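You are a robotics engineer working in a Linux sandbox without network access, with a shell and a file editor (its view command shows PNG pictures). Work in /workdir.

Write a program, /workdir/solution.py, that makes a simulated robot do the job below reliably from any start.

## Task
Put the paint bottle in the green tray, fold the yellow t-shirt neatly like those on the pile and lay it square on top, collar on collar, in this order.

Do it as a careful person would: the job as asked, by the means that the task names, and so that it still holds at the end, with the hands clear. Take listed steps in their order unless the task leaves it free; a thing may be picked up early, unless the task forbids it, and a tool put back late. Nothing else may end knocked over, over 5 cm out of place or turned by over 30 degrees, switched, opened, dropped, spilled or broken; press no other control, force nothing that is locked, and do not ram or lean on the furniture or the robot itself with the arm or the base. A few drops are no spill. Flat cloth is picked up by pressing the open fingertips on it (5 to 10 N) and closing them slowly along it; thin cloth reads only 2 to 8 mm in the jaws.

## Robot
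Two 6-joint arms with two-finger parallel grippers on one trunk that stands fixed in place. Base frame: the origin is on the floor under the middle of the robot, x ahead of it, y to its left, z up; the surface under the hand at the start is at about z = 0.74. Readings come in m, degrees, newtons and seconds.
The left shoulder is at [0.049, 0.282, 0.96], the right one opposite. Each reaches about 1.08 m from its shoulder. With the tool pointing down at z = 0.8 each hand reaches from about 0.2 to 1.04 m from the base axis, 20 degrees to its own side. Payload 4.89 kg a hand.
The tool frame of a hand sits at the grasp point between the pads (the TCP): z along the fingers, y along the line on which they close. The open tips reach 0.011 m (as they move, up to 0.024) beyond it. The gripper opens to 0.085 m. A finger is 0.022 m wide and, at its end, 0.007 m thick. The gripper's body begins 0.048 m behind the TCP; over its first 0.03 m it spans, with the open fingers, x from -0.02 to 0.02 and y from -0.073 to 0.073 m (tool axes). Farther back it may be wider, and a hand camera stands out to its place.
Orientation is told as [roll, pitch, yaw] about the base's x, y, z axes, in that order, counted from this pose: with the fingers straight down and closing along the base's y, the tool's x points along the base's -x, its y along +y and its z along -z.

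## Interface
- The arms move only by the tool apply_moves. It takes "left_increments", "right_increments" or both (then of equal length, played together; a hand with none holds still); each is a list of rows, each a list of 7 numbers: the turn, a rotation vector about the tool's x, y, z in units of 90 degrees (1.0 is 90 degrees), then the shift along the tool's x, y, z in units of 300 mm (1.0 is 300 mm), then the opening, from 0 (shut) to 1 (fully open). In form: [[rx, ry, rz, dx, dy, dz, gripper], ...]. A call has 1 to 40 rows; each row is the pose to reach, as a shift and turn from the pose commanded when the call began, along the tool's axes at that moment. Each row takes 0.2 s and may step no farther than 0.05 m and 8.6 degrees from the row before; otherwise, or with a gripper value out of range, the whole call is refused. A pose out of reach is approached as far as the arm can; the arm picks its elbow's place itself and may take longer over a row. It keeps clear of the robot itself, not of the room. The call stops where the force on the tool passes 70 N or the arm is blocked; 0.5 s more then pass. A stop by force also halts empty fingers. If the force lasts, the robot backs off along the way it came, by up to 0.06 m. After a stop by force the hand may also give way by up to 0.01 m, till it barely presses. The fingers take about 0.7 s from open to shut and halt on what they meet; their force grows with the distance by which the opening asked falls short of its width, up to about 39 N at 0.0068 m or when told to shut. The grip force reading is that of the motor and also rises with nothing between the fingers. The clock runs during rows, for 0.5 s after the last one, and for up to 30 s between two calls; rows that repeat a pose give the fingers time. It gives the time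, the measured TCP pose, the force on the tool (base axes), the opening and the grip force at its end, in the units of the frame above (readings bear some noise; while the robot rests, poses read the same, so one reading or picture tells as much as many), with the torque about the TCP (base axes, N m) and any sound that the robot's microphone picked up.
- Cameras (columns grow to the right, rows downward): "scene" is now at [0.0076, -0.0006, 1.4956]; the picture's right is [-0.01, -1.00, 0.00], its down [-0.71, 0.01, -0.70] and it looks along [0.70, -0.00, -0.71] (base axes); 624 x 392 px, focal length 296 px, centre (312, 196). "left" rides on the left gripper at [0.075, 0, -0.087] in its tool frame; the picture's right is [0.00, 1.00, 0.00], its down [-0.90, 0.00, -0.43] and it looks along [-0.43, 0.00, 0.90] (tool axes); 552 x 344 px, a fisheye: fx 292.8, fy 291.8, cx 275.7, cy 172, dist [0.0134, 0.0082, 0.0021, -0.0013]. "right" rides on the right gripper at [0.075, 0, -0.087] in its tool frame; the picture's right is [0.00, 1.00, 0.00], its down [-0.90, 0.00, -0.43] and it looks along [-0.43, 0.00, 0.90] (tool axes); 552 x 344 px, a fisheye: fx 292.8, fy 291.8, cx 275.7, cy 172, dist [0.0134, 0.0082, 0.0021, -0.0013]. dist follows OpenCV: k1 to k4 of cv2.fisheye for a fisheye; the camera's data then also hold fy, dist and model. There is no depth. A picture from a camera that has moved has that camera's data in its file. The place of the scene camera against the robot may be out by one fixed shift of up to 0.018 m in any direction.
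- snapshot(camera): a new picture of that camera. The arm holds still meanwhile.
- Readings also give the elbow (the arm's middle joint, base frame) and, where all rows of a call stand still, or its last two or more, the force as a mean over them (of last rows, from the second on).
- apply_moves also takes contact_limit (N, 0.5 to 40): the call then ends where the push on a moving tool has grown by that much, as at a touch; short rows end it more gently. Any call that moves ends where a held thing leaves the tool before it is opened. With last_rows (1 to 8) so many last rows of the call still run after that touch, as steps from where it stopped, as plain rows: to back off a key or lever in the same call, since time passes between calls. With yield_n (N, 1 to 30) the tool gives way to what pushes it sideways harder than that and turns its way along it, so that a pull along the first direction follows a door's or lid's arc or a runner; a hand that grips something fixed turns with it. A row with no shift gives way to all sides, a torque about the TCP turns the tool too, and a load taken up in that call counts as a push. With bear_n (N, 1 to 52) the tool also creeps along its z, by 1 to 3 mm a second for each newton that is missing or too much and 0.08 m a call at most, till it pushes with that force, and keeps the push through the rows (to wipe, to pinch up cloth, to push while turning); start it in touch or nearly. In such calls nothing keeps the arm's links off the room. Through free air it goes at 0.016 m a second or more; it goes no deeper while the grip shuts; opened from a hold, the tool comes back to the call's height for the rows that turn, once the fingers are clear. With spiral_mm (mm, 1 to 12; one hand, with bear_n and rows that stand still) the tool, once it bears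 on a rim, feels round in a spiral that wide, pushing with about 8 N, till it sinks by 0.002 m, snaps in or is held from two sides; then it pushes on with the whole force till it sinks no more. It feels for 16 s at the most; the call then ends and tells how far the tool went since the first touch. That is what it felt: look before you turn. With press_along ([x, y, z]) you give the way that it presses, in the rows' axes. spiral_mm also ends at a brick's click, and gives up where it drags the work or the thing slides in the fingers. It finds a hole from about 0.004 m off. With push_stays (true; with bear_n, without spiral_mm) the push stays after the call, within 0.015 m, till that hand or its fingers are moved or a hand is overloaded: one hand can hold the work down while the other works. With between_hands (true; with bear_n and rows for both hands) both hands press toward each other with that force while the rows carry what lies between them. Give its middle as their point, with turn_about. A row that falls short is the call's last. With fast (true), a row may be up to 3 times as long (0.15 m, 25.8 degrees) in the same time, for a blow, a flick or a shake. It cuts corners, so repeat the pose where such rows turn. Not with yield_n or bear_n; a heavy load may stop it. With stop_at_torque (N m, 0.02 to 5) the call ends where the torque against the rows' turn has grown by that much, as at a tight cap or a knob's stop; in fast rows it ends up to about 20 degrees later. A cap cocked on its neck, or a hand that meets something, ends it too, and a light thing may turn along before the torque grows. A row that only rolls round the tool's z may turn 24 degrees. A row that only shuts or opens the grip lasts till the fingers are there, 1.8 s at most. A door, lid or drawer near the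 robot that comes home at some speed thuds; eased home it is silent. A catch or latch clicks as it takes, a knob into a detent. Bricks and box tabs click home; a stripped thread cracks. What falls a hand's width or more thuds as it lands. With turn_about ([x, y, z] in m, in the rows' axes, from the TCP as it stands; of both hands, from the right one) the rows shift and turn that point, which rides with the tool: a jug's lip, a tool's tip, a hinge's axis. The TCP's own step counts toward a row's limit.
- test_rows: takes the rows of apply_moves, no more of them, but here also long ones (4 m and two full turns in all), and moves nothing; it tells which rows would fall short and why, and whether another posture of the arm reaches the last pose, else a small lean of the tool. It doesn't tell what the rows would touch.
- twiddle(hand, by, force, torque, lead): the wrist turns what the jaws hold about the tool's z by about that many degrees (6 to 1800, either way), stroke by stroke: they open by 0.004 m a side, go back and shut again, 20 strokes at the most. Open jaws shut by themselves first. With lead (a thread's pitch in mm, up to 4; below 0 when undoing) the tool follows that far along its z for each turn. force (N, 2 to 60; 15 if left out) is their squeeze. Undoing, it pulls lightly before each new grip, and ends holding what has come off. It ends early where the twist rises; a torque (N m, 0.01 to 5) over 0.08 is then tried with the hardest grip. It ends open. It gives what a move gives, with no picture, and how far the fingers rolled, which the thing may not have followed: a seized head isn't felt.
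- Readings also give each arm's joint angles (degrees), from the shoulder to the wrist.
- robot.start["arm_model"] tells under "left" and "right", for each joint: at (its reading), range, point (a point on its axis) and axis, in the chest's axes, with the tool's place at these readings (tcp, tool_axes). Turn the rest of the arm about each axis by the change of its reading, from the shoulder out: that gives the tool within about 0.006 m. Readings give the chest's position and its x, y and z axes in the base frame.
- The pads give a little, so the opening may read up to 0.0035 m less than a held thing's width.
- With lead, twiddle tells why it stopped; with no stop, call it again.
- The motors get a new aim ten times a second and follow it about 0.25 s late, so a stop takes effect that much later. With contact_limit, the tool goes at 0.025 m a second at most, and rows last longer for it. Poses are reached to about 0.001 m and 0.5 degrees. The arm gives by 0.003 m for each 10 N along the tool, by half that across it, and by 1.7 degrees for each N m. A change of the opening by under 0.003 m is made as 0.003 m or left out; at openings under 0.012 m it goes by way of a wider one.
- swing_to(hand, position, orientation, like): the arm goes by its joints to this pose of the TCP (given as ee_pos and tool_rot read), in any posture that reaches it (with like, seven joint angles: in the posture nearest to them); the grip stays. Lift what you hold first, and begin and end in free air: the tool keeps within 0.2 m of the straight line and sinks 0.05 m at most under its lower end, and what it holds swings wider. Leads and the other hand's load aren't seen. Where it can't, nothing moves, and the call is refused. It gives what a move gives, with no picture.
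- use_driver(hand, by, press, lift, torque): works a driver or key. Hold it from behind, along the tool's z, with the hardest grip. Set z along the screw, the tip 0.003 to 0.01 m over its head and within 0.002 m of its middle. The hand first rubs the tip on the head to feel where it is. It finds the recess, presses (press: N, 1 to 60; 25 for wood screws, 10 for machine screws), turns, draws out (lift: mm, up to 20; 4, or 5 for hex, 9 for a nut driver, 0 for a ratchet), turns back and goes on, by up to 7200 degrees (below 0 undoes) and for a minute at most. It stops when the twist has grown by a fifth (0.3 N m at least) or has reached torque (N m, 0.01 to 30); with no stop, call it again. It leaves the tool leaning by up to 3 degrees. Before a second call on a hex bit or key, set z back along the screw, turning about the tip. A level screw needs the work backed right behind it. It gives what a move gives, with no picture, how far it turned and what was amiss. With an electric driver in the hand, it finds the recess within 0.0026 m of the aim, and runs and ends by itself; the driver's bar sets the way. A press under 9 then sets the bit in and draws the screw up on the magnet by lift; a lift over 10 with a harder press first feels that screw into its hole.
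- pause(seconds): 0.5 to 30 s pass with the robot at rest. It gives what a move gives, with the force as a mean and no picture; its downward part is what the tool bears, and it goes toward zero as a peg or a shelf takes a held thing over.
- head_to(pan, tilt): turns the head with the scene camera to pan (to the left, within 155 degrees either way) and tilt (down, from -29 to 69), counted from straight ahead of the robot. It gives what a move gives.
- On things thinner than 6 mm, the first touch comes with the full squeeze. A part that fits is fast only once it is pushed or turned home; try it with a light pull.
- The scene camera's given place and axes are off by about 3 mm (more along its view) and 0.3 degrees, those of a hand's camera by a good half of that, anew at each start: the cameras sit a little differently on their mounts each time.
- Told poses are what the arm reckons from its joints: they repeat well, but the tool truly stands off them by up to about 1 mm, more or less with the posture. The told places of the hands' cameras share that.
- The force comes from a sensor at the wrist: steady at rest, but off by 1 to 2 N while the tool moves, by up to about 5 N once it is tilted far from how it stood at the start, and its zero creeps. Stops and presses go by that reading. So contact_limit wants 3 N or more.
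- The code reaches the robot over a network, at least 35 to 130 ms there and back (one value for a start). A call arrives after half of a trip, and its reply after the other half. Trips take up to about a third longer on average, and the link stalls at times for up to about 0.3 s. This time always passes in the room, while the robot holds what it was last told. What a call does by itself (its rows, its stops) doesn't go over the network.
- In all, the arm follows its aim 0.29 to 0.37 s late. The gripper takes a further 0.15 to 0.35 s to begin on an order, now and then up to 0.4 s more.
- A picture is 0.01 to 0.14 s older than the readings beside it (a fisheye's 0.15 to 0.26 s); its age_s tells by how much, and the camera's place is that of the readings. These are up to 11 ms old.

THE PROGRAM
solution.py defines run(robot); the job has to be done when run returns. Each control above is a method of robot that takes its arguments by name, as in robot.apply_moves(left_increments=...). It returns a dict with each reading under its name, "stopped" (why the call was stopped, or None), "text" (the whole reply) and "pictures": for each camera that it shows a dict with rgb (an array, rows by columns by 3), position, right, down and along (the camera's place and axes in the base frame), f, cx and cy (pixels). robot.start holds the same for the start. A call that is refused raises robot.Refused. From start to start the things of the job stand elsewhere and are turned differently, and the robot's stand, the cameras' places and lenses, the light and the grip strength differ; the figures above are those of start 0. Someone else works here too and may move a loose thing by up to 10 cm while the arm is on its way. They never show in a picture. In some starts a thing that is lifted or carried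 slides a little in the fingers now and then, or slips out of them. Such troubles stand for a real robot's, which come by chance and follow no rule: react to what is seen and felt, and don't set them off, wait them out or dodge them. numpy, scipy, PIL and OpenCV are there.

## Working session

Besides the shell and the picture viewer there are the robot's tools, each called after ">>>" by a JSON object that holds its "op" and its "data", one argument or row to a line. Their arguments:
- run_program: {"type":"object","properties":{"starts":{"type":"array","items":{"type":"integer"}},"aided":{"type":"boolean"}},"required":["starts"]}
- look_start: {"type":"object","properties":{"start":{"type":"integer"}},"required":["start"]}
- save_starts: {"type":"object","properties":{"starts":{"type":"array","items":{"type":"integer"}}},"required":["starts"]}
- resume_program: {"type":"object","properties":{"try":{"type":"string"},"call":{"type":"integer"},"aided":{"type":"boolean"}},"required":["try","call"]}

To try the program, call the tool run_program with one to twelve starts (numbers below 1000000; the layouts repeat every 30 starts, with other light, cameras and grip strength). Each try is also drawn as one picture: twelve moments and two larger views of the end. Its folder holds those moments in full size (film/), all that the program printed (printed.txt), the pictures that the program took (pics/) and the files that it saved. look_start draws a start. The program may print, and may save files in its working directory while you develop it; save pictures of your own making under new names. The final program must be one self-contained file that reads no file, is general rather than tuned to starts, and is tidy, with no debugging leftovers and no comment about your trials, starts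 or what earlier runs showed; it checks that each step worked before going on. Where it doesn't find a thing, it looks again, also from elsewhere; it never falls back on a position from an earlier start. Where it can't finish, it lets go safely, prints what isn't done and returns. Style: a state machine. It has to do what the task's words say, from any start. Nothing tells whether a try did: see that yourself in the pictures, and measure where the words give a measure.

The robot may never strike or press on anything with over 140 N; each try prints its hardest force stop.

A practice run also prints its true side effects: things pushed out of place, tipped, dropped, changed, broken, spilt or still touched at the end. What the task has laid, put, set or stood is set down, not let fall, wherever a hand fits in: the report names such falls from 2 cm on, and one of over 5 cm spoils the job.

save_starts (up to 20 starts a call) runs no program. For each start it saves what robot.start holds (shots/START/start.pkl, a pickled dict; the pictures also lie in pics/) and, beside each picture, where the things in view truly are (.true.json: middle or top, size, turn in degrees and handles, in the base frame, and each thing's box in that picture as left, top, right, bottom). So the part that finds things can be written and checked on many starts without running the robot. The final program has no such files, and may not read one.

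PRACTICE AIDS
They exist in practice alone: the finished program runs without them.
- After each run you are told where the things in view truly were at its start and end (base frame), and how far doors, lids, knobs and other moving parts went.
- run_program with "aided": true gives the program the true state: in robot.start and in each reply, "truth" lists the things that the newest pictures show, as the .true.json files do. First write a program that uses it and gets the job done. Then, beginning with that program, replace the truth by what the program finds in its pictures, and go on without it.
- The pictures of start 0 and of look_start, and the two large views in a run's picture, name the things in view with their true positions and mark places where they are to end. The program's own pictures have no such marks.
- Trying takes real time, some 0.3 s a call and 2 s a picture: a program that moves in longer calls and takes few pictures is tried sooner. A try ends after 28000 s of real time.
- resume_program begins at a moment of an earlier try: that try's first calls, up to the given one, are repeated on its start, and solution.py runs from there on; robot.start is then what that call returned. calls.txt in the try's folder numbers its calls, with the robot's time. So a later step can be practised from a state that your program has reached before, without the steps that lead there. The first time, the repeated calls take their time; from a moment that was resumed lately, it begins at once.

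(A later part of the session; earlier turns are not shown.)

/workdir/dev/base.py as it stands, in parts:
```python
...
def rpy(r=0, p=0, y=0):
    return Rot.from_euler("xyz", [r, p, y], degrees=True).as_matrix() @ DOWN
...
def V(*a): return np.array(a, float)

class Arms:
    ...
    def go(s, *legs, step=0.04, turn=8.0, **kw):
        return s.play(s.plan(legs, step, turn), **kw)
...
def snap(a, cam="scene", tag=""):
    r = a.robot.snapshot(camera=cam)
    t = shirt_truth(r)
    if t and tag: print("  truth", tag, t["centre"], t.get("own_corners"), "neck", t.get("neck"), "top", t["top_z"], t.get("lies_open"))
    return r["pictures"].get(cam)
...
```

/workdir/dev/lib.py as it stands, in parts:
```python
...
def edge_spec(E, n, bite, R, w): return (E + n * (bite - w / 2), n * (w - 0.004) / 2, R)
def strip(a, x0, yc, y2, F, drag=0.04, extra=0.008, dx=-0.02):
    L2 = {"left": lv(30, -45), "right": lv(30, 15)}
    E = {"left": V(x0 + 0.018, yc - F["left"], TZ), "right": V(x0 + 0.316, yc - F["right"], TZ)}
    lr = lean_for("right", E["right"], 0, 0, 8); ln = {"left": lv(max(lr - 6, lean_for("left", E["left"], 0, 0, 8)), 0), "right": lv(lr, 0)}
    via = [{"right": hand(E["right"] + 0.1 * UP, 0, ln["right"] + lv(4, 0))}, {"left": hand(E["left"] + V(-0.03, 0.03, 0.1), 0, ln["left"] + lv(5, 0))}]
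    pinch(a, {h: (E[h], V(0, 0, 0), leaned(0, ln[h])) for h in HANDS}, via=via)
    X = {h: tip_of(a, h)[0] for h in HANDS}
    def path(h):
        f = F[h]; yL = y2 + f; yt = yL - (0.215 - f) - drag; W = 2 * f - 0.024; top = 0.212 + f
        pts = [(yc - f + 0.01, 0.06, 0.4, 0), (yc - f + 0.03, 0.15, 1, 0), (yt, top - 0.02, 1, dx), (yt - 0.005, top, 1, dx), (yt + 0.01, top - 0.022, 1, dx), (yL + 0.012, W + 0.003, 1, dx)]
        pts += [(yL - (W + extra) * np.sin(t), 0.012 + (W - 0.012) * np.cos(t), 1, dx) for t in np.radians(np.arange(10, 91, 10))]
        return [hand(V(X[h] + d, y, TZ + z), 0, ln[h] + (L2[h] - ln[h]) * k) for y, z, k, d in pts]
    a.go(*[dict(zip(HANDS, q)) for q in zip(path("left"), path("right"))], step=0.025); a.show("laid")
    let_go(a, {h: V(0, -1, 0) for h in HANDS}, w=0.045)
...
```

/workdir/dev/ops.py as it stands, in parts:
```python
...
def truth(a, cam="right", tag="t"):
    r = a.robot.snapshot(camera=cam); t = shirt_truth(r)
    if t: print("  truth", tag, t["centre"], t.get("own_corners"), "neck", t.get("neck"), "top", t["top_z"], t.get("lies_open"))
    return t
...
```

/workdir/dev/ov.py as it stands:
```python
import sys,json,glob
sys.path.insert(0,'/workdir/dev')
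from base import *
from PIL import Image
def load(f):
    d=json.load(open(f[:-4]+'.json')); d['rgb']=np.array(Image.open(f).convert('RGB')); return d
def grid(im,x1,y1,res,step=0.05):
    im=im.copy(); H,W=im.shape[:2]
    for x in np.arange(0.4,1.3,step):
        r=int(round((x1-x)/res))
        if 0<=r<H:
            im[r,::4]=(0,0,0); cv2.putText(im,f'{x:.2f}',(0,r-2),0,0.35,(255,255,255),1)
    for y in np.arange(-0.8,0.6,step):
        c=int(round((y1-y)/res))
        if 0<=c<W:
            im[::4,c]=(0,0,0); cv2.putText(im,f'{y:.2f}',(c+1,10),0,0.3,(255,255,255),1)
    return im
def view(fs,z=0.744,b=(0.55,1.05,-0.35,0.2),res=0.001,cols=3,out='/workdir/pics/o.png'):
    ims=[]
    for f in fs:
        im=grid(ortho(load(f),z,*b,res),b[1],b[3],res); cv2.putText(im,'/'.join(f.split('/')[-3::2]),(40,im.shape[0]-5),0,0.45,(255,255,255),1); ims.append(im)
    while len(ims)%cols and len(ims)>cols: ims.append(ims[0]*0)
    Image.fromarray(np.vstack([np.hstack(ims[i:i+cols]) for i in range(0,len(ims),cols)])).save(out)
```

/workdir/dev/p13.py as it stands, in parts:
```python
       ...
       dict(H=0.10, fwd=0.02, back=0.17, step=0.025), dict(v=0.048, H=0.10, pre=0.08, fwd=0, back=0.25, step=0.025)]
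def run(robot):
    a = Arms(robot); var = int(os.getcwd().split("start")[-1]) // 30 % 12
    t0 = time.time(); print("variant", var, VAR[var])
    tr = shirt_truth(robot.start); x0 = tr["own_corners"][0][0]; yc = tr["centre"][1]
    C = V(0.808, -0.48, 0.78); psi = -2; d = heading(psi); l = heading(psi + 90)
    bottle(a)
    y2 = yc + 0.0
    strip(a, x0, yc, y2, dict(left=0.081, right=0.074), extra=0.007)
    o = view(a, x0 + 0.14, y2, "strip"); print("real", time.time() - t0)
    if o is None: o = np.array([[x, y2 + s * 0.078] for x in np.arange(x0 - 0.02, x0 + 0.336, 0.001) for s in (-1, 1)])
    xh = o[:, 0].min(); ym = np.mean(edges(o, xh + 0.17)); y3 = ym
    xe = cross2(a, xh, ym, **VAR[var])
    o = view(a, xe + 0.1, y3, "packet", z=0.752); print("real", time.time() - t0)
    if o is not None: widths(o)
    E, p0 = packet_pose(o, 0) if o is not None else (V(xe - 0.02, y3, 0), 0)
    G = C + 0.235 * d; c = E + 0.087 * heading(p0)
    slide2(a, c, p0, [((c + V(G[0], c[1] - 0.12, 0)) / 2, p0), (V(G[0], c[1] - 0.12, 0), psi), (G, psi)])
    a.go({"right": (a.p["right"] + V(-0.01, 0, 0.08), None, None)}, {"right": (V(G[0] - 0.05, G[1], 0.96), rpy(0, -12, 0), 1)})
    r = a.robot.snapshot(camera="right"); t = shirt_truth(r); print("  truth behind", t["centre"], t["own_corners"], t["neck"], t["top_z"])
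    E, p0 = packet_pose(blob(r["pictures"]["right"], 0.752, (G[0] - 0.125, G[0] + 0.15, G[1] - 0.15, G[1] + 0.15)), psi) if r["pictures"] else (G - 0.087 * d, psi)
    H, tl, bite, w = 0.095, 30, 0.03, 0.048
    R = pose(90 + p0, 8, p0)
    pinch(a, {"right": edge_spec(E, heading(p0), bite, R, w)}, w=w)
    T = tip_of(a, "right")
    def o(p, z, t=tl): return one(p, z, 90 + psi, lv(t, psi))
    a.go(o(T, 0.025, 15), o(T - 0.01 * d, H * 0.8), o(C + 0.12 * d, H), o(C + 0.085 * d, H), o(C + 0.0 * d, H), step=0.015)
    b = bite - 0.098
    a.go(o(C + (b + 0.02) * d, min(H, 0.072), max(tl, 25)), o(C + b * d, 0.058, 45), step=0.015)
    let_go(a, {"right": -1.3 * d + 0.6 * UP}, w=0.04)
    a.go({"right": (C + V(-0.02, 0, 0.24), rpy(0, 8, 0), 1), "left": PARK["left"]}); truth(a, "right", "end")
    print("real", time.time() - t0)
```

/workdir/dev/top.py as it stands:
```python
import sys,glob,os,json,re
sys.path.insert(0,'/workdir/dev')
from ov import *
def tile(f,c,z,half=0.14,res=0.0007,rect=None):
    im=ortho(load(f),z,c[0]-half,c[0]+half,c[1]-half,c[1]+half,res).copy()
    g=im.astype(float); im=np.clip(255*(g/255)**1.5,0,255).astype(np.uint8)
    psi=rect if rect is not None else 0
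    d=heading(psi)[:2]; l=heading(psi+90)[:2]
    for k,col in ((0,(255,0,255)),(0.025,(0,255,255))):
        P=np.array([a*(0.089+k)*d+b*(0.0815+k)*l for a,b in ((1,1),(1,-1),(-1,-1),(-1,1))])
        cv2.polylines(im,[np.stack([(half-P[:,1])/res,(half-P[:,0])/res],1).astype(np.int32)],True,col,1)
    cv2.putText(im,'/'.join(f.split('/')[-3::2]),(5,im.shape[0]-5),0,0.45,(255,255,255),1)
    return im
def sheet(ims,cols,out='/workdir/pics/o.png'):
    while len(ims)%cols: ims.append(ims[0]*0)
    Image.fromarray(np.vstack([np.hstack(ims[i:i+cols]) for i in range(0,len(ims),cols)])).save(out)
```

>>> {"op": "run_program", "data": {
  "starts": [1084,1114,1144,1174,1204,1234,1264,1294,1324,1354,1384,1414],
  "aided": true
}}

```text
start 1084: the program ran to its end; ended at 104 s after 32 calls; force stops 0; side effects: none; picture: runs/018_start1084/film.png
truly, at the start (base frame, m): paint bottle middle [0.827, -0.309, 0.79], turned -105.0 degrees; green tray inside top [0.765, 0.2, 0.744], turned -85.0 degrees; yellow t-shirt middle [0.849, -0.075, 0.742], its own corners (two of the hem, then the upper outer ends) [[0.666, 0.059, 0.742], [0.666, -0.21, 0.745], [0.936, -0.285, 0.743], [0.937, 0.134, 0.743]], the middle of its top edge [1.01, -0.075, 0.742], 100% lying open; green tray middle [0.765, 0.2, 0.75], turned -85.0 degrees; folded yellow t-shirt middle [0.808, -0.48, 0.77], turned -92.0 degrees; folded yellow t-shirt middle [0.804, -0.48, 0.75], turned -95.0 degrees
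truly, at the end (base frame, m): paint bottle middle [0.765, 0.201, 0.794], turned -75.0 degrees; green tray inside top [0.765, 0.2, 0.744], turned -85.0 degrees; yellow t-shirt middle [0.805, -0.483, 0.793], its own corners (two of the hem, then the upper outer ends) [[0.885, -0.455, 0.787], [0.868, -0.555, 0.79], [0.871, -0.5, 0.787], [0.851, -0.511, 0.786]], the middle of its top edge [0.893, -0.483, 0.784], 30% lying open; folded yellow t-shirt middle [0.808, -0.48, 0.77], turned -92.0 degrees; folded yellow t-shirt middle [0.804, -0.48, 0.75], turned -95.0 degrees; green tray middle [0.765, 0.2, 0.75], turned -85.0 degrees; paint pot strip middle [0.81, 0.65, 0.748], turned -12.0 degrees

start 1114: the program ran to its end; ended at 107 s after 32 calls; force stops 0; side effects: none; picture: runs/018_start1114/film.png
truly, at the start (base frame, m): paint bottle middle [0.827, -0.309, 0.79], turned -105.0 degrees; green tray inside top [0.765, 0.2, 0.744], turned -85.0 degrees; yellow t-shirt middle [0.849, -0.075, 0.742], its own corners (two of the hem, then the upper outer ends) [[0.666, 0.059, 0.742], [0.666, -0.21, 0.745], [0.936, -0.285, 0.743], [0.937, 0.134, 0.743]], the middle of its top edge [1.01, -0.075, 0.742], 100% lying open; green tray middle [0.765, 0.2, 0.75], turned -85.0 degrees; folded yellow t-shirt middle [0.808, -0.48, 0.77], turned -92.0 degrees
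truly, at the end (base frame, m): paint bottle middle [0.765, 0.201, 0.794], turned -74.0 degrees; green tray inside top [0.765, 0.2, 0.744], turned -85.0 degrees; yellow t-shirt middle [0.813, -0.484, 0.792], its own corners (two of the hem, then the upper outer ends) [[0.902, -0.446, 0.783], [0.867, -0.571, 0.785], [0.874, -0.496, 0.79], [0.85, -0.501, 0.785]], the middle of its top edge [0.9, -0.491, 0.778], 30% lying open; folded yellow t-shirt middle [0.807, -0.48, 0.77], turned -93.0 degrees; folded yellow t-shirt middle [0.804, -0.48, 0.75], turned -95.0 degrees; green tray middle [0.765, 0.2, 0.75], turned -85.0 degrees; paint pot strip middle [0.81, 0.65, 0.748], turned -12.0 degrees

start 1144: the program ran to its end; ended at 109 s after 32 calls; force stops 0; side effects: none; picture: runs/018_start1144/film.png
truly, at the start (base frame, m): paint bottle middle [0.827, -0.309, 0.79], turned -105.0 degrees; green tray inside top [0.765, 0.2, 0.744], turned -84.0 degrees; yellow t-shirt middle [0.849, -0.075, 0.742], its own corners (two of the hem, then the upper outer ends) [[0.666, 0.06, 0.742], [0.667, -0.209, 0.745], [0.936, -0.284, 0.743], [0.936, 0.134, 0.743]], the middle of its top edge [1.01, -0.075, 0.742], 100% lying open; green tray middle [0.765, 0.2, 0.75], turned -84.0 degrees; folded yellow t-shirt middle [0.808, -0.48, 0.77], turned -92.0 degrees; folded yellow t-shirt middle [0.804, -0.479, 0.75], turned -95.0 degrees
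truly, at the end (base frame, m): paint bottle middle [0.765, 0.201, 0.794], turned -75.0 degrees; green tray inside top [0.765, 0.2, 0.744], turned -84.0 degrees; yellow t-shirt middle [0.803, -0.482, 0.793], its own corners (two of the hem, then the upper outer ends) [[0.895, -0.446, 0.787], [0.874, -0.536, 0.791], [0.846, -0.455, 0.793], [0.84, -0.527, 0.794]], the middle of its top edge [0.89, -0.484, 0.786], 27% lying open; folded yellow t-shirt middle [0.806, -0.479, 0.77], turned -93.0 degrees; folded yellow t-shirt middle [0.804, -0.479, 0.75], turned -95.0 degrees; green tray middle [0.765, 0.2, 0.75], turned -84.0 degrees; paint pot strip middle [0.81, 0.65, 0.748], turned -12.0 degrees

start 1174: the program ran to its end; ended at 99 s after 32 calls; force stops 0; side effects: none; picture: runs/018_start1174/film.png
truly, at the start (base frame, m): paint bottle middle [0.827, -0.309, 0.79], turned -105.0 degrees; green tray inside top [0.765, 0.2, 0.744], turned -85.0 degrees; yellow t-shirt middle [0.849, -0.075, 0.742], its own corners (two of the hem, then the upper outer ends) [[0.666, 0.059, 0.742], [0.666, -0.21, 0.745], [0.936, -0.285, 0.743], [0.937, 0.134, 0.743]], the middle of its top edge [1.01, -0.075, 0.742], 100% lying open; green tray middle [0.765, 0.2, 0.75], turned -85.0 degrees; folded yellow t-shirt middle [0.808, -0.48, 0.77], turned -92.0 degrees; folded yellow t-shirt middle [0.804, -0.48, 0.75], turned -95.0 degrees
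truly, at the end (base frame, m): paint bottle middle [0.765, 0.201, 0.794], turned -72.0 degrees; green tray inside top [0.765, 0.2, 0.744], turned -85.0 degrees; yellow t-shirt middle [0.792, -0.478, 0.792], its own corners (two of the hem, then the upper outer ends) [[0.885, -0.446, 0.789], [0.872, -0.547, 0.792], [0.844, -0.465, 0.79], [0.828, -0.515, 0.785]], the middle of its top edge [0.872, -0.475, 0.787], 29% lying open; folded yellow t-shirt middle [0.808, -0.48, 0.77], turned -92.0 degrees; folded yellow t-shirt middle [0.804, -0.48, 0.75], turned -95.0 degrees; green tray middle [0.765, 0.2, 0.75], turned -85.0 degrees; paint pot strip middle [0.81, 0.65, 0.748], turned -12.0 degrees

start 1204: the program ran to its end; ended at 113 s after 32 calls; force stops 0; side effects: none; picture: runs/018_start1204/film.png
truly, at the start (base frame, m): paint bottle middle [0.827, -0.309, 0.79], turned -105.0 degrees; green tray inside top [0.765, 0.2, 0.744], turned -84.0 degrees; yellow t-shirt middle [0.849, -0.075, 0.742], its own corners (two of the hem, then the upper outer ends) [[0.666, 0.06, 0.742], [0.667, -0.209, 0.745], [0.936, -0.284, 0.743], [0.936, 0.134, 0.743]], the middle of its top edge [1.01, -0.075, 0.742], 100% lying open; green tray middle [0.765, 0.2, 0.75], turned -84.0 degrees; folded yellow t-shirt middle [0.808, -0.48, 0.77], turned -92.0 degrees; folded yellow t-shirt middle [0.804, -0.479, 0.75], turned -95.0 degrees
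truly, at the end (base frame, m): paint bottle middle [0.765, 0.201, 0.794], turned -74.0 degrees; green tray inside top [0.765, 0.2, 0.744], turned -84.0 degrees; yellow t-shirt middle [0.803, -0.479, 0.794], its own corners (two of the hem, then the upper outer ends) [[0.875, -0.409, 0.782], [0.866, -0.533, 0.786], [0.855, -0.485, 0.794], [0.879, -0.46, 0.781]], the middle of its top edge [0.886, -0.484, 0.782], 31% lying open; folded yellow t-shirt middle [0.772, -0.478, 0.77], turned -92.0 degrees; folded yellow t-shirt middle [0.791, -0.479, 0.75], turned -95.0 degrees; green tray middle [0.765, 0.2, 0.75], turned -84.0 degrees; paint pot strip middle [0.81, 0.65, 0.748], turned -12.0 degrees

start 1234: the program ran to its end; ended at 105 s after 32 calls; force stops 0; side effects: none; picture: runs/018_start1234/film.png
truly, at the start (base frame, m): paint bottle middle [0.827, -0.309, 0.79], turned -105.0 degrees; green tray inside top [0.765, 0.2, 0.744], turned -85.0 degrees; yellow t-shirt middle [0.849, -0.075, 0.742], its own corners (two of the hem, then the upper outer ends) [[0.666, 0.059, 0.742], [0.666, -0.21, 0.745], [0.936, -0.285, 0.743], [0.937, 0.134, 0.743]], the middle of its top edge [1.01, -0.075, 0.742], 100% lying open; green tray middle [0.765, 0.2, 0.75], turned -85.0 degrees; folded yellow t-shirt middle [0.808, -0.48, 0.77], turned -92.0 degrees; folded yellow t-shirt middle [0.804, -0.48, 0.75], turned -95.0 degrees
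truly, at the end (base frame, m): paint bottle middle [0.765, 0.2, 0.794], turned -73.0 degrees; green tray inside top [0.765, 0.2, 0.744], turned -85.0 degrees; yellow t-shirt middle [0.805, -0.477, 0.791], its own corners (two of the hem, then the upper outer ends) [[0.877, -0.456, 0.789], [0.877, -0.538, 0.79], [0.867, -0.473, 0.79], [0.856, -0.498, 0.785]], the middle of its top edge [0.895, -0.467, 0.782], 30% lying open; folded yellow t-shirt middle [0.808, -0.48, 0.77], turned -92.0 degrees; folded yellow t-shirt middle [0.804, -0.48, 0.75], turned -95.0 degrees; green tray middle [0.765, 0.2, 0.75], turned -85.0 degrees; paint pot strip middle [0.81, 0.65, 0.748], turned -12.0 degrees

start 1264: the program ran to its end; ended at 108 s after 32 calls; force stops 0; side effects: none; picture: runs/018_start1264/film.png
truly, at the start (base frame, m): paint bottle middle [0.827, -0.309, 0.79], turned -105.0 degrees; green tray inside top [0.765, 0.2, 0.744], turned -84.0 degrees; yellow t-shirt middle [0.849, -0.075, 0.742], its own corners (two of the hem, then the upper outer ends) [[0.666, 0.06, 0.742], [0.667, -0.209, 0.745], [0.936, -0.284, 0.743], [0.936, 0.134, 0.743]], the middle of its top edge [1.01, -0.075, 0.742], 100% lying open; folded yellow t-shirt middle [0.808, -0.48, 0.77], turned -92.0 degrees; folded yellow t-shirt middle [0.804, -0.479, 0.75], turned -95.0 degrees; green tray middle [0.765, 0.2, 0.75], turned -84.0 degrees
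truly, at the end (base frame, m): paint bottle middle [0.765, 0.201, 0.794], turned -75.0 degrees; green tray inside top [0.765, 0.2, 0.744], turned -84.0 degrees; yellow t-shirt middle [0.808, -0.477, 0.792], its own corners (two of the hem, then the upper outer ends) [[0.882, -0.442, 0.789], [0.875, -0.522, 0.79], [0.863, -0.467, 0.792], [0.873, -0.494, 0.791]], the middle of its top edge [0.898, -0.477, 0.78], 30% lying open; folded yellow t-shirt middle [0.808, -0.48, 0.77], turned -92.0 degrees; folded yellow t-shirt middle [0.804, -0.479, 0.75], turned -95.0 degrees; green tray middle [0.765, 0.2, 0.75], turned -84.0 degrees; paint pot strip middle [0.81, 0.65, 0.748], turned -12.0 degrees

start 1294: the program ran to its end; ended at 106 s after 34 calls; force stops 0; side effects: none; picture: runs/018_start1294/film.png
truly, at the start (base frame, m): paint bottle middle [0.827, -0.309, 0.79], turned -105.0 degrees; green tray inside top [0.765, 0.2, 0.744], turned -85.0 degrees; yellow t-shirt middle [0.849, -0.075, 0.742], its own corners (two of the hem, then the upper outer ends) [[0.666, 0.059, 0.742], [0.666, -0.21, 0.745], [0.936, -0.285, 0.743], [0.937, 0.134, 0.743]], the middle of its top edge [1.01, -0.075, 0.742], 100% lying open; green tray middle [0.765, 0.2, 0.75], turned -85.0 degrees; folded yellow t-shirt middle [0.808, -0.48, 0.77], turned -92.0 degrees; folded yellow t-shirt middle [0.804, -0.48, 0.75], turned -95.0 degrees
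truly, at the end (base frame, m): paint bottle middle [0.764, 0.2, 0.794], turned -72.0 degrees; green tray inside top [0.765, 0.2, 0.744], turned -85.0 degrees; yellow t-shirt middle [0.805, -0.48, 0.791], its own corners (two of the hem, then the upper outer ends) [[0.893, -0.434, 0.788], [0.875, -0.558, 0.791], [0.857, -0.473, 0.79], [0.855, -0.504, 0.785]], the middle of its top edge [0.891, -0.477, 0.785], 31% lying open; folded yellow t-shirt middle [0.808, -0.48, 0.77], turned -92.0 degrees; folded yellow t-shirt middle [0.804, -0.48, 0.75], turned -95.0 degrees; green tray middle [0.765, 0.2, 0.75], turned -85.0 degrees; paint pot strip middle [0.81, 0.65, 0.748], turned -12.0 degrees

start 1324: the program ran to its end; ended at 105 s after 34 calls; force stops 0; side effects: none; picture: runs/018_start1324/film.png
truly, at the start (base frame, m): paint bottle middle [0.827, -0.309, 0.79], turned -105.0 degrees; green tray inside top [0.765, 0.2, 0.744], turned -85.0 degrees; yellow t-shirt middle [0.849, -0.075, 0.742], its own corners (two of the hem, then the upper outer ends) [[0.666, 0.059, 0.742], [0.666, -0.21, 0.745], [0.936, -0.285, 0.743], [0.937, 0.134, 0.743]], the middle of its top edge [1.01, -0.075, 0.742], 100% lying open; green tray middle [0.765, 0.2, 0.75], turned -85.0 degrees
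truly, at the end (base frame, m): paint bottle middle [0.765, 0.2, 0.794], turned -72.0 degrees; green tray inside top [0.765, 0.2, 0.744], turned -85.0 degrees; yellow t-shirt middle [0.798, -0.483, 0.793], its own corners (two of the hem, then the upper outer ends) [[0.877, -0.463, 0.788], [0.858, -0.555, 0.789], [0.843, -0.46, 0.794], [0.844, -0.515, 0.786]], the middle of its top edge [0.89, -0.489, 0.782], 30% lying open; folded yellow t-shirt middle [0.808, -0.48, 0.77], turned -92.0 degrees; folded yellow t-shirt middle [0.804, -0.48, 0.75], turned -95.0 degrees; green tray middle [0.765, 0.2, 0.75], turned -85.0 degrees; paint pot strip middle [0.81, 0.65, 0.748], turned -12.0 degrees

start 1354: the program ran to its end; ended at 106 s after 34 calls; force stops 0; side effects: none; picture: runs/018_start1354/film.png
truly, at the start (base frame, m): paint bottle middle [0.827, -0.309, 0.79], turned -105.0 degrees; green tray inside top [0.765, 0.2, 0.744], turned -84.0 degrees; yellow t-shirt middle [0.849, -0.075, 0.742], its own corners (two of the hem, then the upper outer ends) [[0.666, 0.06, 0.742], [0.667, -0.209, 0.745], [0.936, -0.284, 0.743], [0.936, 0.134, 0.743]], the middle of its top edge [1.01, -0.075, 0.742], 100% lying open; green tray middle [0.765, 0.2, 0.75], turned -84.0 degrees; folded yellow t-shirt middle [0.808, -0.48, 0.77], turned -92.0 degrees; folded yellow t-shirt middle [0.804, -0.479, 0.75], turned -95.0 degrees
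truly, at the end (base frame, m): paint bottle middle [0.765, 0.201, 0.794], turned -74.0 degrees; green tray inside top [0.765, 0.2, 0.744], turned -84.0 degrees; yellow t-shirt middle [0.806, -0.486, 0.791], its own corners (two of the hem, then the upper outer ends) [[0.886, -0.469, 0.79], [0.857, -0.567, 0.79], [0.845, -0.45, 0.795], [0.842, -0.533, 0.785]], the middle of its top edge [0.899, -0.498, 0.781], 30% lying open; folded yellow t-shirt middle [0.808, -0.48, 0.77], turned -92.0 degrees; folded yellow t-shirt middle [0.804, -0.479, 0.75], turned -95.0 degrees; green tray middle [0.765, 0.2, 0.75], turned -84.0 degrees; paint pot strip middle [0.81, 0.65, 0.748], turned -12.0 degrees

start 1384: the program ran to its end; ended at 107 s after 32 calls; force stops 0; side effects: none; picture: runs/018_start1384/film.png
truly, at the start (base frame, m): paint bottle middle [0.827, -0.309, 0.79], turned -105.0 degrees; green tray inside top [0.765, 0.2, 0.744], turned -85.0 degrees; yellow t-shirt middle [0.849, -0.075, 0.742], its own corners (two of the hem, then the upper outer ends) [[0.666, 0.059, 0.742], [0.666, -0.21, 0.745], [0.936, -0.285, 0.743], [0.937, 0.134, 0.743]], the middle of its top edge [1.01, -0.075, 0.742], 100% lying open; green tray middle [0.765, 0.2, 0.75], turned -85.0 degrees
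truly, at the end (base frame, m): paint bottle middle [0.764, 0.201, 0.794], turned -72.0 degrees; green tray inside top [0.765, 0.2, 0.744], turned -85.0 degrees; yellow t-shirt middle [0.799, -0.48, 0.792], its own corners (two of the hem, then the upper outer ends) [[0.885, -0.439, 0.785], [0.868, -0.54, 0.79], [0.836, -0.445, 0.794], [0.839, -0.516, 0.785]], the middle of its top edge [0.889, -0.479, 0.783], 29% lying open; folded yellow t-shirt middle [0.808, -0.48, 0.77], turned -92.0 degrees; folded yellow t-shirt middle [0.804, -0.48, 0.75], turned -95.0 degrees; green tray middle [0.765, 0.2, 0.75], turned -85.0 degrees; paint pot strip middle [0.81, 0.65, 0.748], turned -12.0 degrees

start 1414: the program ran to its end; ended at 107 s after 34 calls; force stops 0; side effects: none; picture: runs/018_start1414/film.png
truly, at the start (base frame, m): paint bottle middle [0.827, -0.309, 0.79], turned -105.0 degrees; green tray inside top [0.765, 0.2, 0.744], turned -84.0 degrees; yellow t-shirt middle [0.849, -0.075, 0.742], its own corners (two of the hem, then the upper outer ends) [[0.666, 0.06, 0.742], [0.667, -0.209, 0.745], [0.936, -0.284, 0.743], [0.936, 0.134, 0.743]], the middle of its top edge [1.01, -0.075, 0.742], 100% lying open; green tray middle [0.765, 0.2, 0.75], turned -84.0 degrees; folded yellow t-shirt middle [0.808, -0.48, 0.77], turned -92.0 degrees; folded yellow t-shirt middle [0.804, -0.479, 0.75], turned -95.0 degrees
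truly, at the end (base frame, m): paint bottle middle [0.765, 0.2, 0.794], turned -73.0 degrees; green tray inside top [0.765, 0.2, 0.744], turned -84.0 degrees; yellow t-shirt middle [0.801, -0.481, 0.792], its own corners (two of the hem, then the upper outer ends) [[0.884, -0.442, 0.786], [0.868, -0.544, 0.79], [0.849, -0.462, 0.792], [0.858, -0.503, 0.785]], the middle of its top edge [0.89, -0.482, 0.782], 30% lying open; folded yellow t-shirt middle [0.805, -0.479, 0.77], turned -92.0 degrees; folded yellow t-shirt middle [0.804, -0.479, 0.75], turned -95.0 degrees; green tray middle [0.765, 0.2, 0.75], turned -84.0 degrees; paint pot strip middle [0.81, 0.65, 0.748], turned -12.0 degrees
```

```bash
cd /workdir; for s in $(seq 1084 30 1414); do echo $s $(grep -h -E "variant|widths" runs/018_start$s/log.txt) $(grep "truth end" runs/018_start$s/log.txt | sed 's/.*top/top/'); done; tail -1 runs/018_start1084/log.txt; cat > dev/ends.py <<'E'
import sys; sys.path.insert(0,'/workdir/dev')
from top import *
n=sys.argv[1]
runs=sorted(glob.glob(f'/workdir/runs/{n}_*'),key=lambda p:int(p.split('start')[-1]))
ims=[[],[]]
for r in runs:
    fs=sorted(glob.glob(r+'/pics/*right.png'))
    m=re.search(r'truth packet \[([-\d.]+), ([-\d.]+)',open(r+'/log.txt').read())
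    ims[0].append(tile(fs[2],(float(m[1]),float(m[2])),0.755,half=.125,res=.0008,rect=0))
    ims[1].append(tile(fs[-1],(0.808,-0.48),0.795,half=.125,res=.0008,rect=-2))
out=[]
for i in range(0,len(runs),6):
    for k in (0,1): row=ims[k][i:i+6]; out+=row+[row[0]*0]*(6-len(row))
sheet(out,6)
E
python3 dev/ends.py 018
```

```text
1084 variant 0 {} widths [0.157, 0.161, 0.169, 0.179, 0.183, 0.186] top 0.815 0.3
1114 variant 1 {'v': 0.048} widths [0.155, 0.164, 0.176, 0.185, 0.188, 0.193] top 0.817 0.3
1144 variant 2 {'v': 0.048, 'w': 0.06, 'u': 0.175, 'H': 0.145} widths [0.153, 0.156, 0.159, 0.164, 0.165, 0.164] top 0.815 0.27
1174 variant 3 {'w': 0.06, 'u': 0.175, 'H': 0.145} widths [0.146, 0.155, 0.165, 0.174, 0.176, 0.178] top 0.814 0.29
1204 variant 4 {'roll': 15} widths [0.15, 0.163, 0.176, 0.196, 0.204, 0.209] top 0.815 0.31
1234 variant 5 {'yawc': 15} widths [0.155, 0.162, 0.168, 0.178, 0.183, 0.187] top 0.813 0.3
1264 variant 6 {'sq': 0.012} widths [0.158, 0.159, 0.168, 0.179, 0.188, 0.192] top 0.816 0.3
1294 variant 7 {'H': 0.12, 'pre': 0.05, 'fwd': 0, 'back': 0.225, 'step': 0.025} widths [0.199, 0.16, 0.167, 0.178, 0.186, 0.19] top 0.814 0.31
1324 variant 8 {'H': 0.1, 'pre': 0.08, 'fwd': 0, 'back': 0.25, 'step': 0.025} widths [0.159, 0.165, 0.169, 0.179, 0.18, 0.181] top 0.815 0.3
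1354 variant 9 {'H': 0.07, 'pre': 0.12, 'fwd': 0, 'back': 0.28, 'step': 0.025} widths [0.257, 0.187, 0.161, 0.17, 0.174, 0.161] top 0.813 0.3
1384 variant 10 {'H': 0.1, 'fwd': 0.02, 'back': 0.17, 'step': 0.025} widths [0.16, 0.161, 0.174, 0.167, 0.165, 0.166] top 0.814 0.29
1414 variant 11 {'v': 0.048, 'H': 0.1, 'pre': 0.08, 'fwd': 0, 'back': 0.25, 'step': 0.025} widths [0.279, 0.279, 0.155, 0.164, 0.172, 0.178] top 0.816 0.3
real 845.5409078598022
```

View /workdir/pics/o.png

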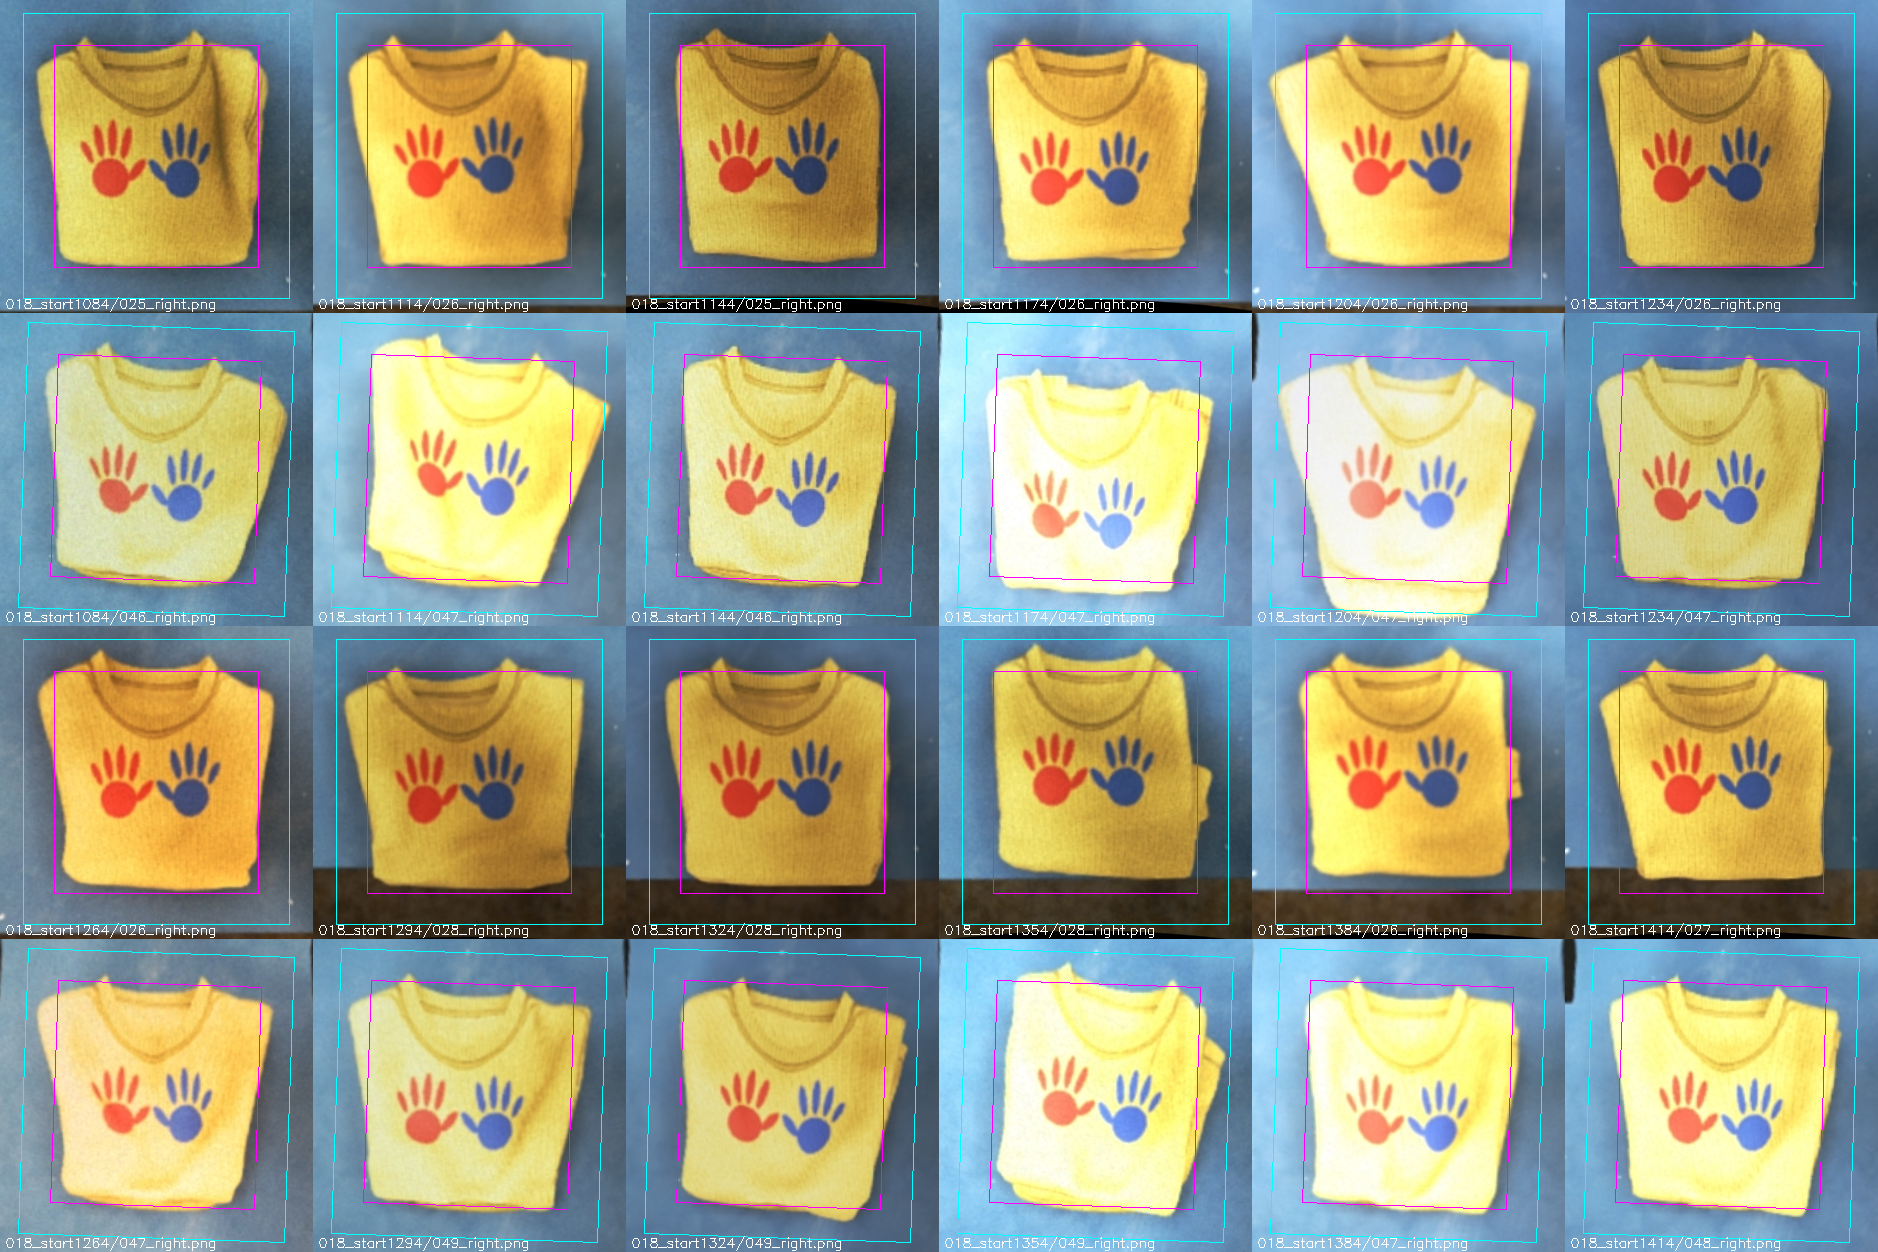

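```bash
cd /workdir
python3 - <<'E'
s=open('dev/lib.py').read()
s=s.replace("def strip(a, x0, yc, y2, F, drag=0.04, extra=0.008, dx=-0.02):","def strip(a, x0, yc, y2, F, drag=0.04, extra=0.008, dx=-0.02, FL=None):\n    FL = FL or F")
s=s.replace("f = F[h]; yL = y2 + f; yt = yL - (0.215 - f) - drag; W = 2 * f - 0.024; top = 0.212 + f","f = F[h]; g = FL[h]; yL = y2 + g; yt = yL - (0.215 - g) - drag; W = f + g - 0.024; top = 0.212 + f")
open('dev/lib.py','w').write(s)
s=open('dev/p13.py').read()
i=s.index('VAR = ['); j=s.index('def run(')
s=s[:i]+'''Z = dict(H=0.10, fwd=0.02, back=0.17, step=0.025); D = dict(v=0.048, w=0.06, u=0.172, H=0.145)
VAR = [D, D, dict(D, **Z), dict(D, **dict(Z, H=0.09)), dict(Z, roll=-10), dict(Z, roll=-10, w=0.05), dict(roll=-14), dict(D, v=0.054, roll=-11), dict(D, **dict(Z, H=0.11, v=0.054, roll=-8)),
       dict(D, v=0.044, w=0.07, H=0.14), dict(Z, H=0.08), dict(Z, v=0.054, w=0.05, H=0.12)]
'''+s[j:]
s=s.replace("dict(left=0.081, right=0.074), extra=0.007)","dict(left=0.071, right=0.074), extra=0.005, FL=dict(left=0.084, right=0.078))")
s=s.replace("H, tl, bite, w = 0.095,","H, tl, bite, w = 0.108,")
s=s.replace('''truth(a, "right", "end")''','''truth(a, "right", "end")
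    a.go({"right": (C + V(-0.1, 0, 0.2), rpy(0, -20, 0), 1)}, {"right": (C + V(-0.17, 0, 0.03), rpy(0, -75, 0), 1)}); snap(a, "right")''')
open('dev/p13.py','w').write(s)
s=open('dev/ends.py').read().replace("fs[-1],(0.808","fs[4],(0.808")
open('dev/ends.py','w').write(s)
E
cat dev/base.py dev/ops.py dev/lib.py dev/p13.py > solution.py; python3 dev/fake.py $(seq 1444 30 1774) | grep -v " t "
```

```text
start 1444
start 1474
start 1504
start 1534
start 1564
start 1594
start 1624
start 1654
start 1684
start 1714
  call 9 line [318, 279, 226, 61, 34] clear (0.039, 14) stretch {'left': (0.719, 14), 'right': (0.778, 0)}
  call 10 line [318, 279, 227, 34] clear (0.039, 0) stretch {'left': (0.717, 2), 'right': (0.668, 2)}
start 1744
start 1774
```

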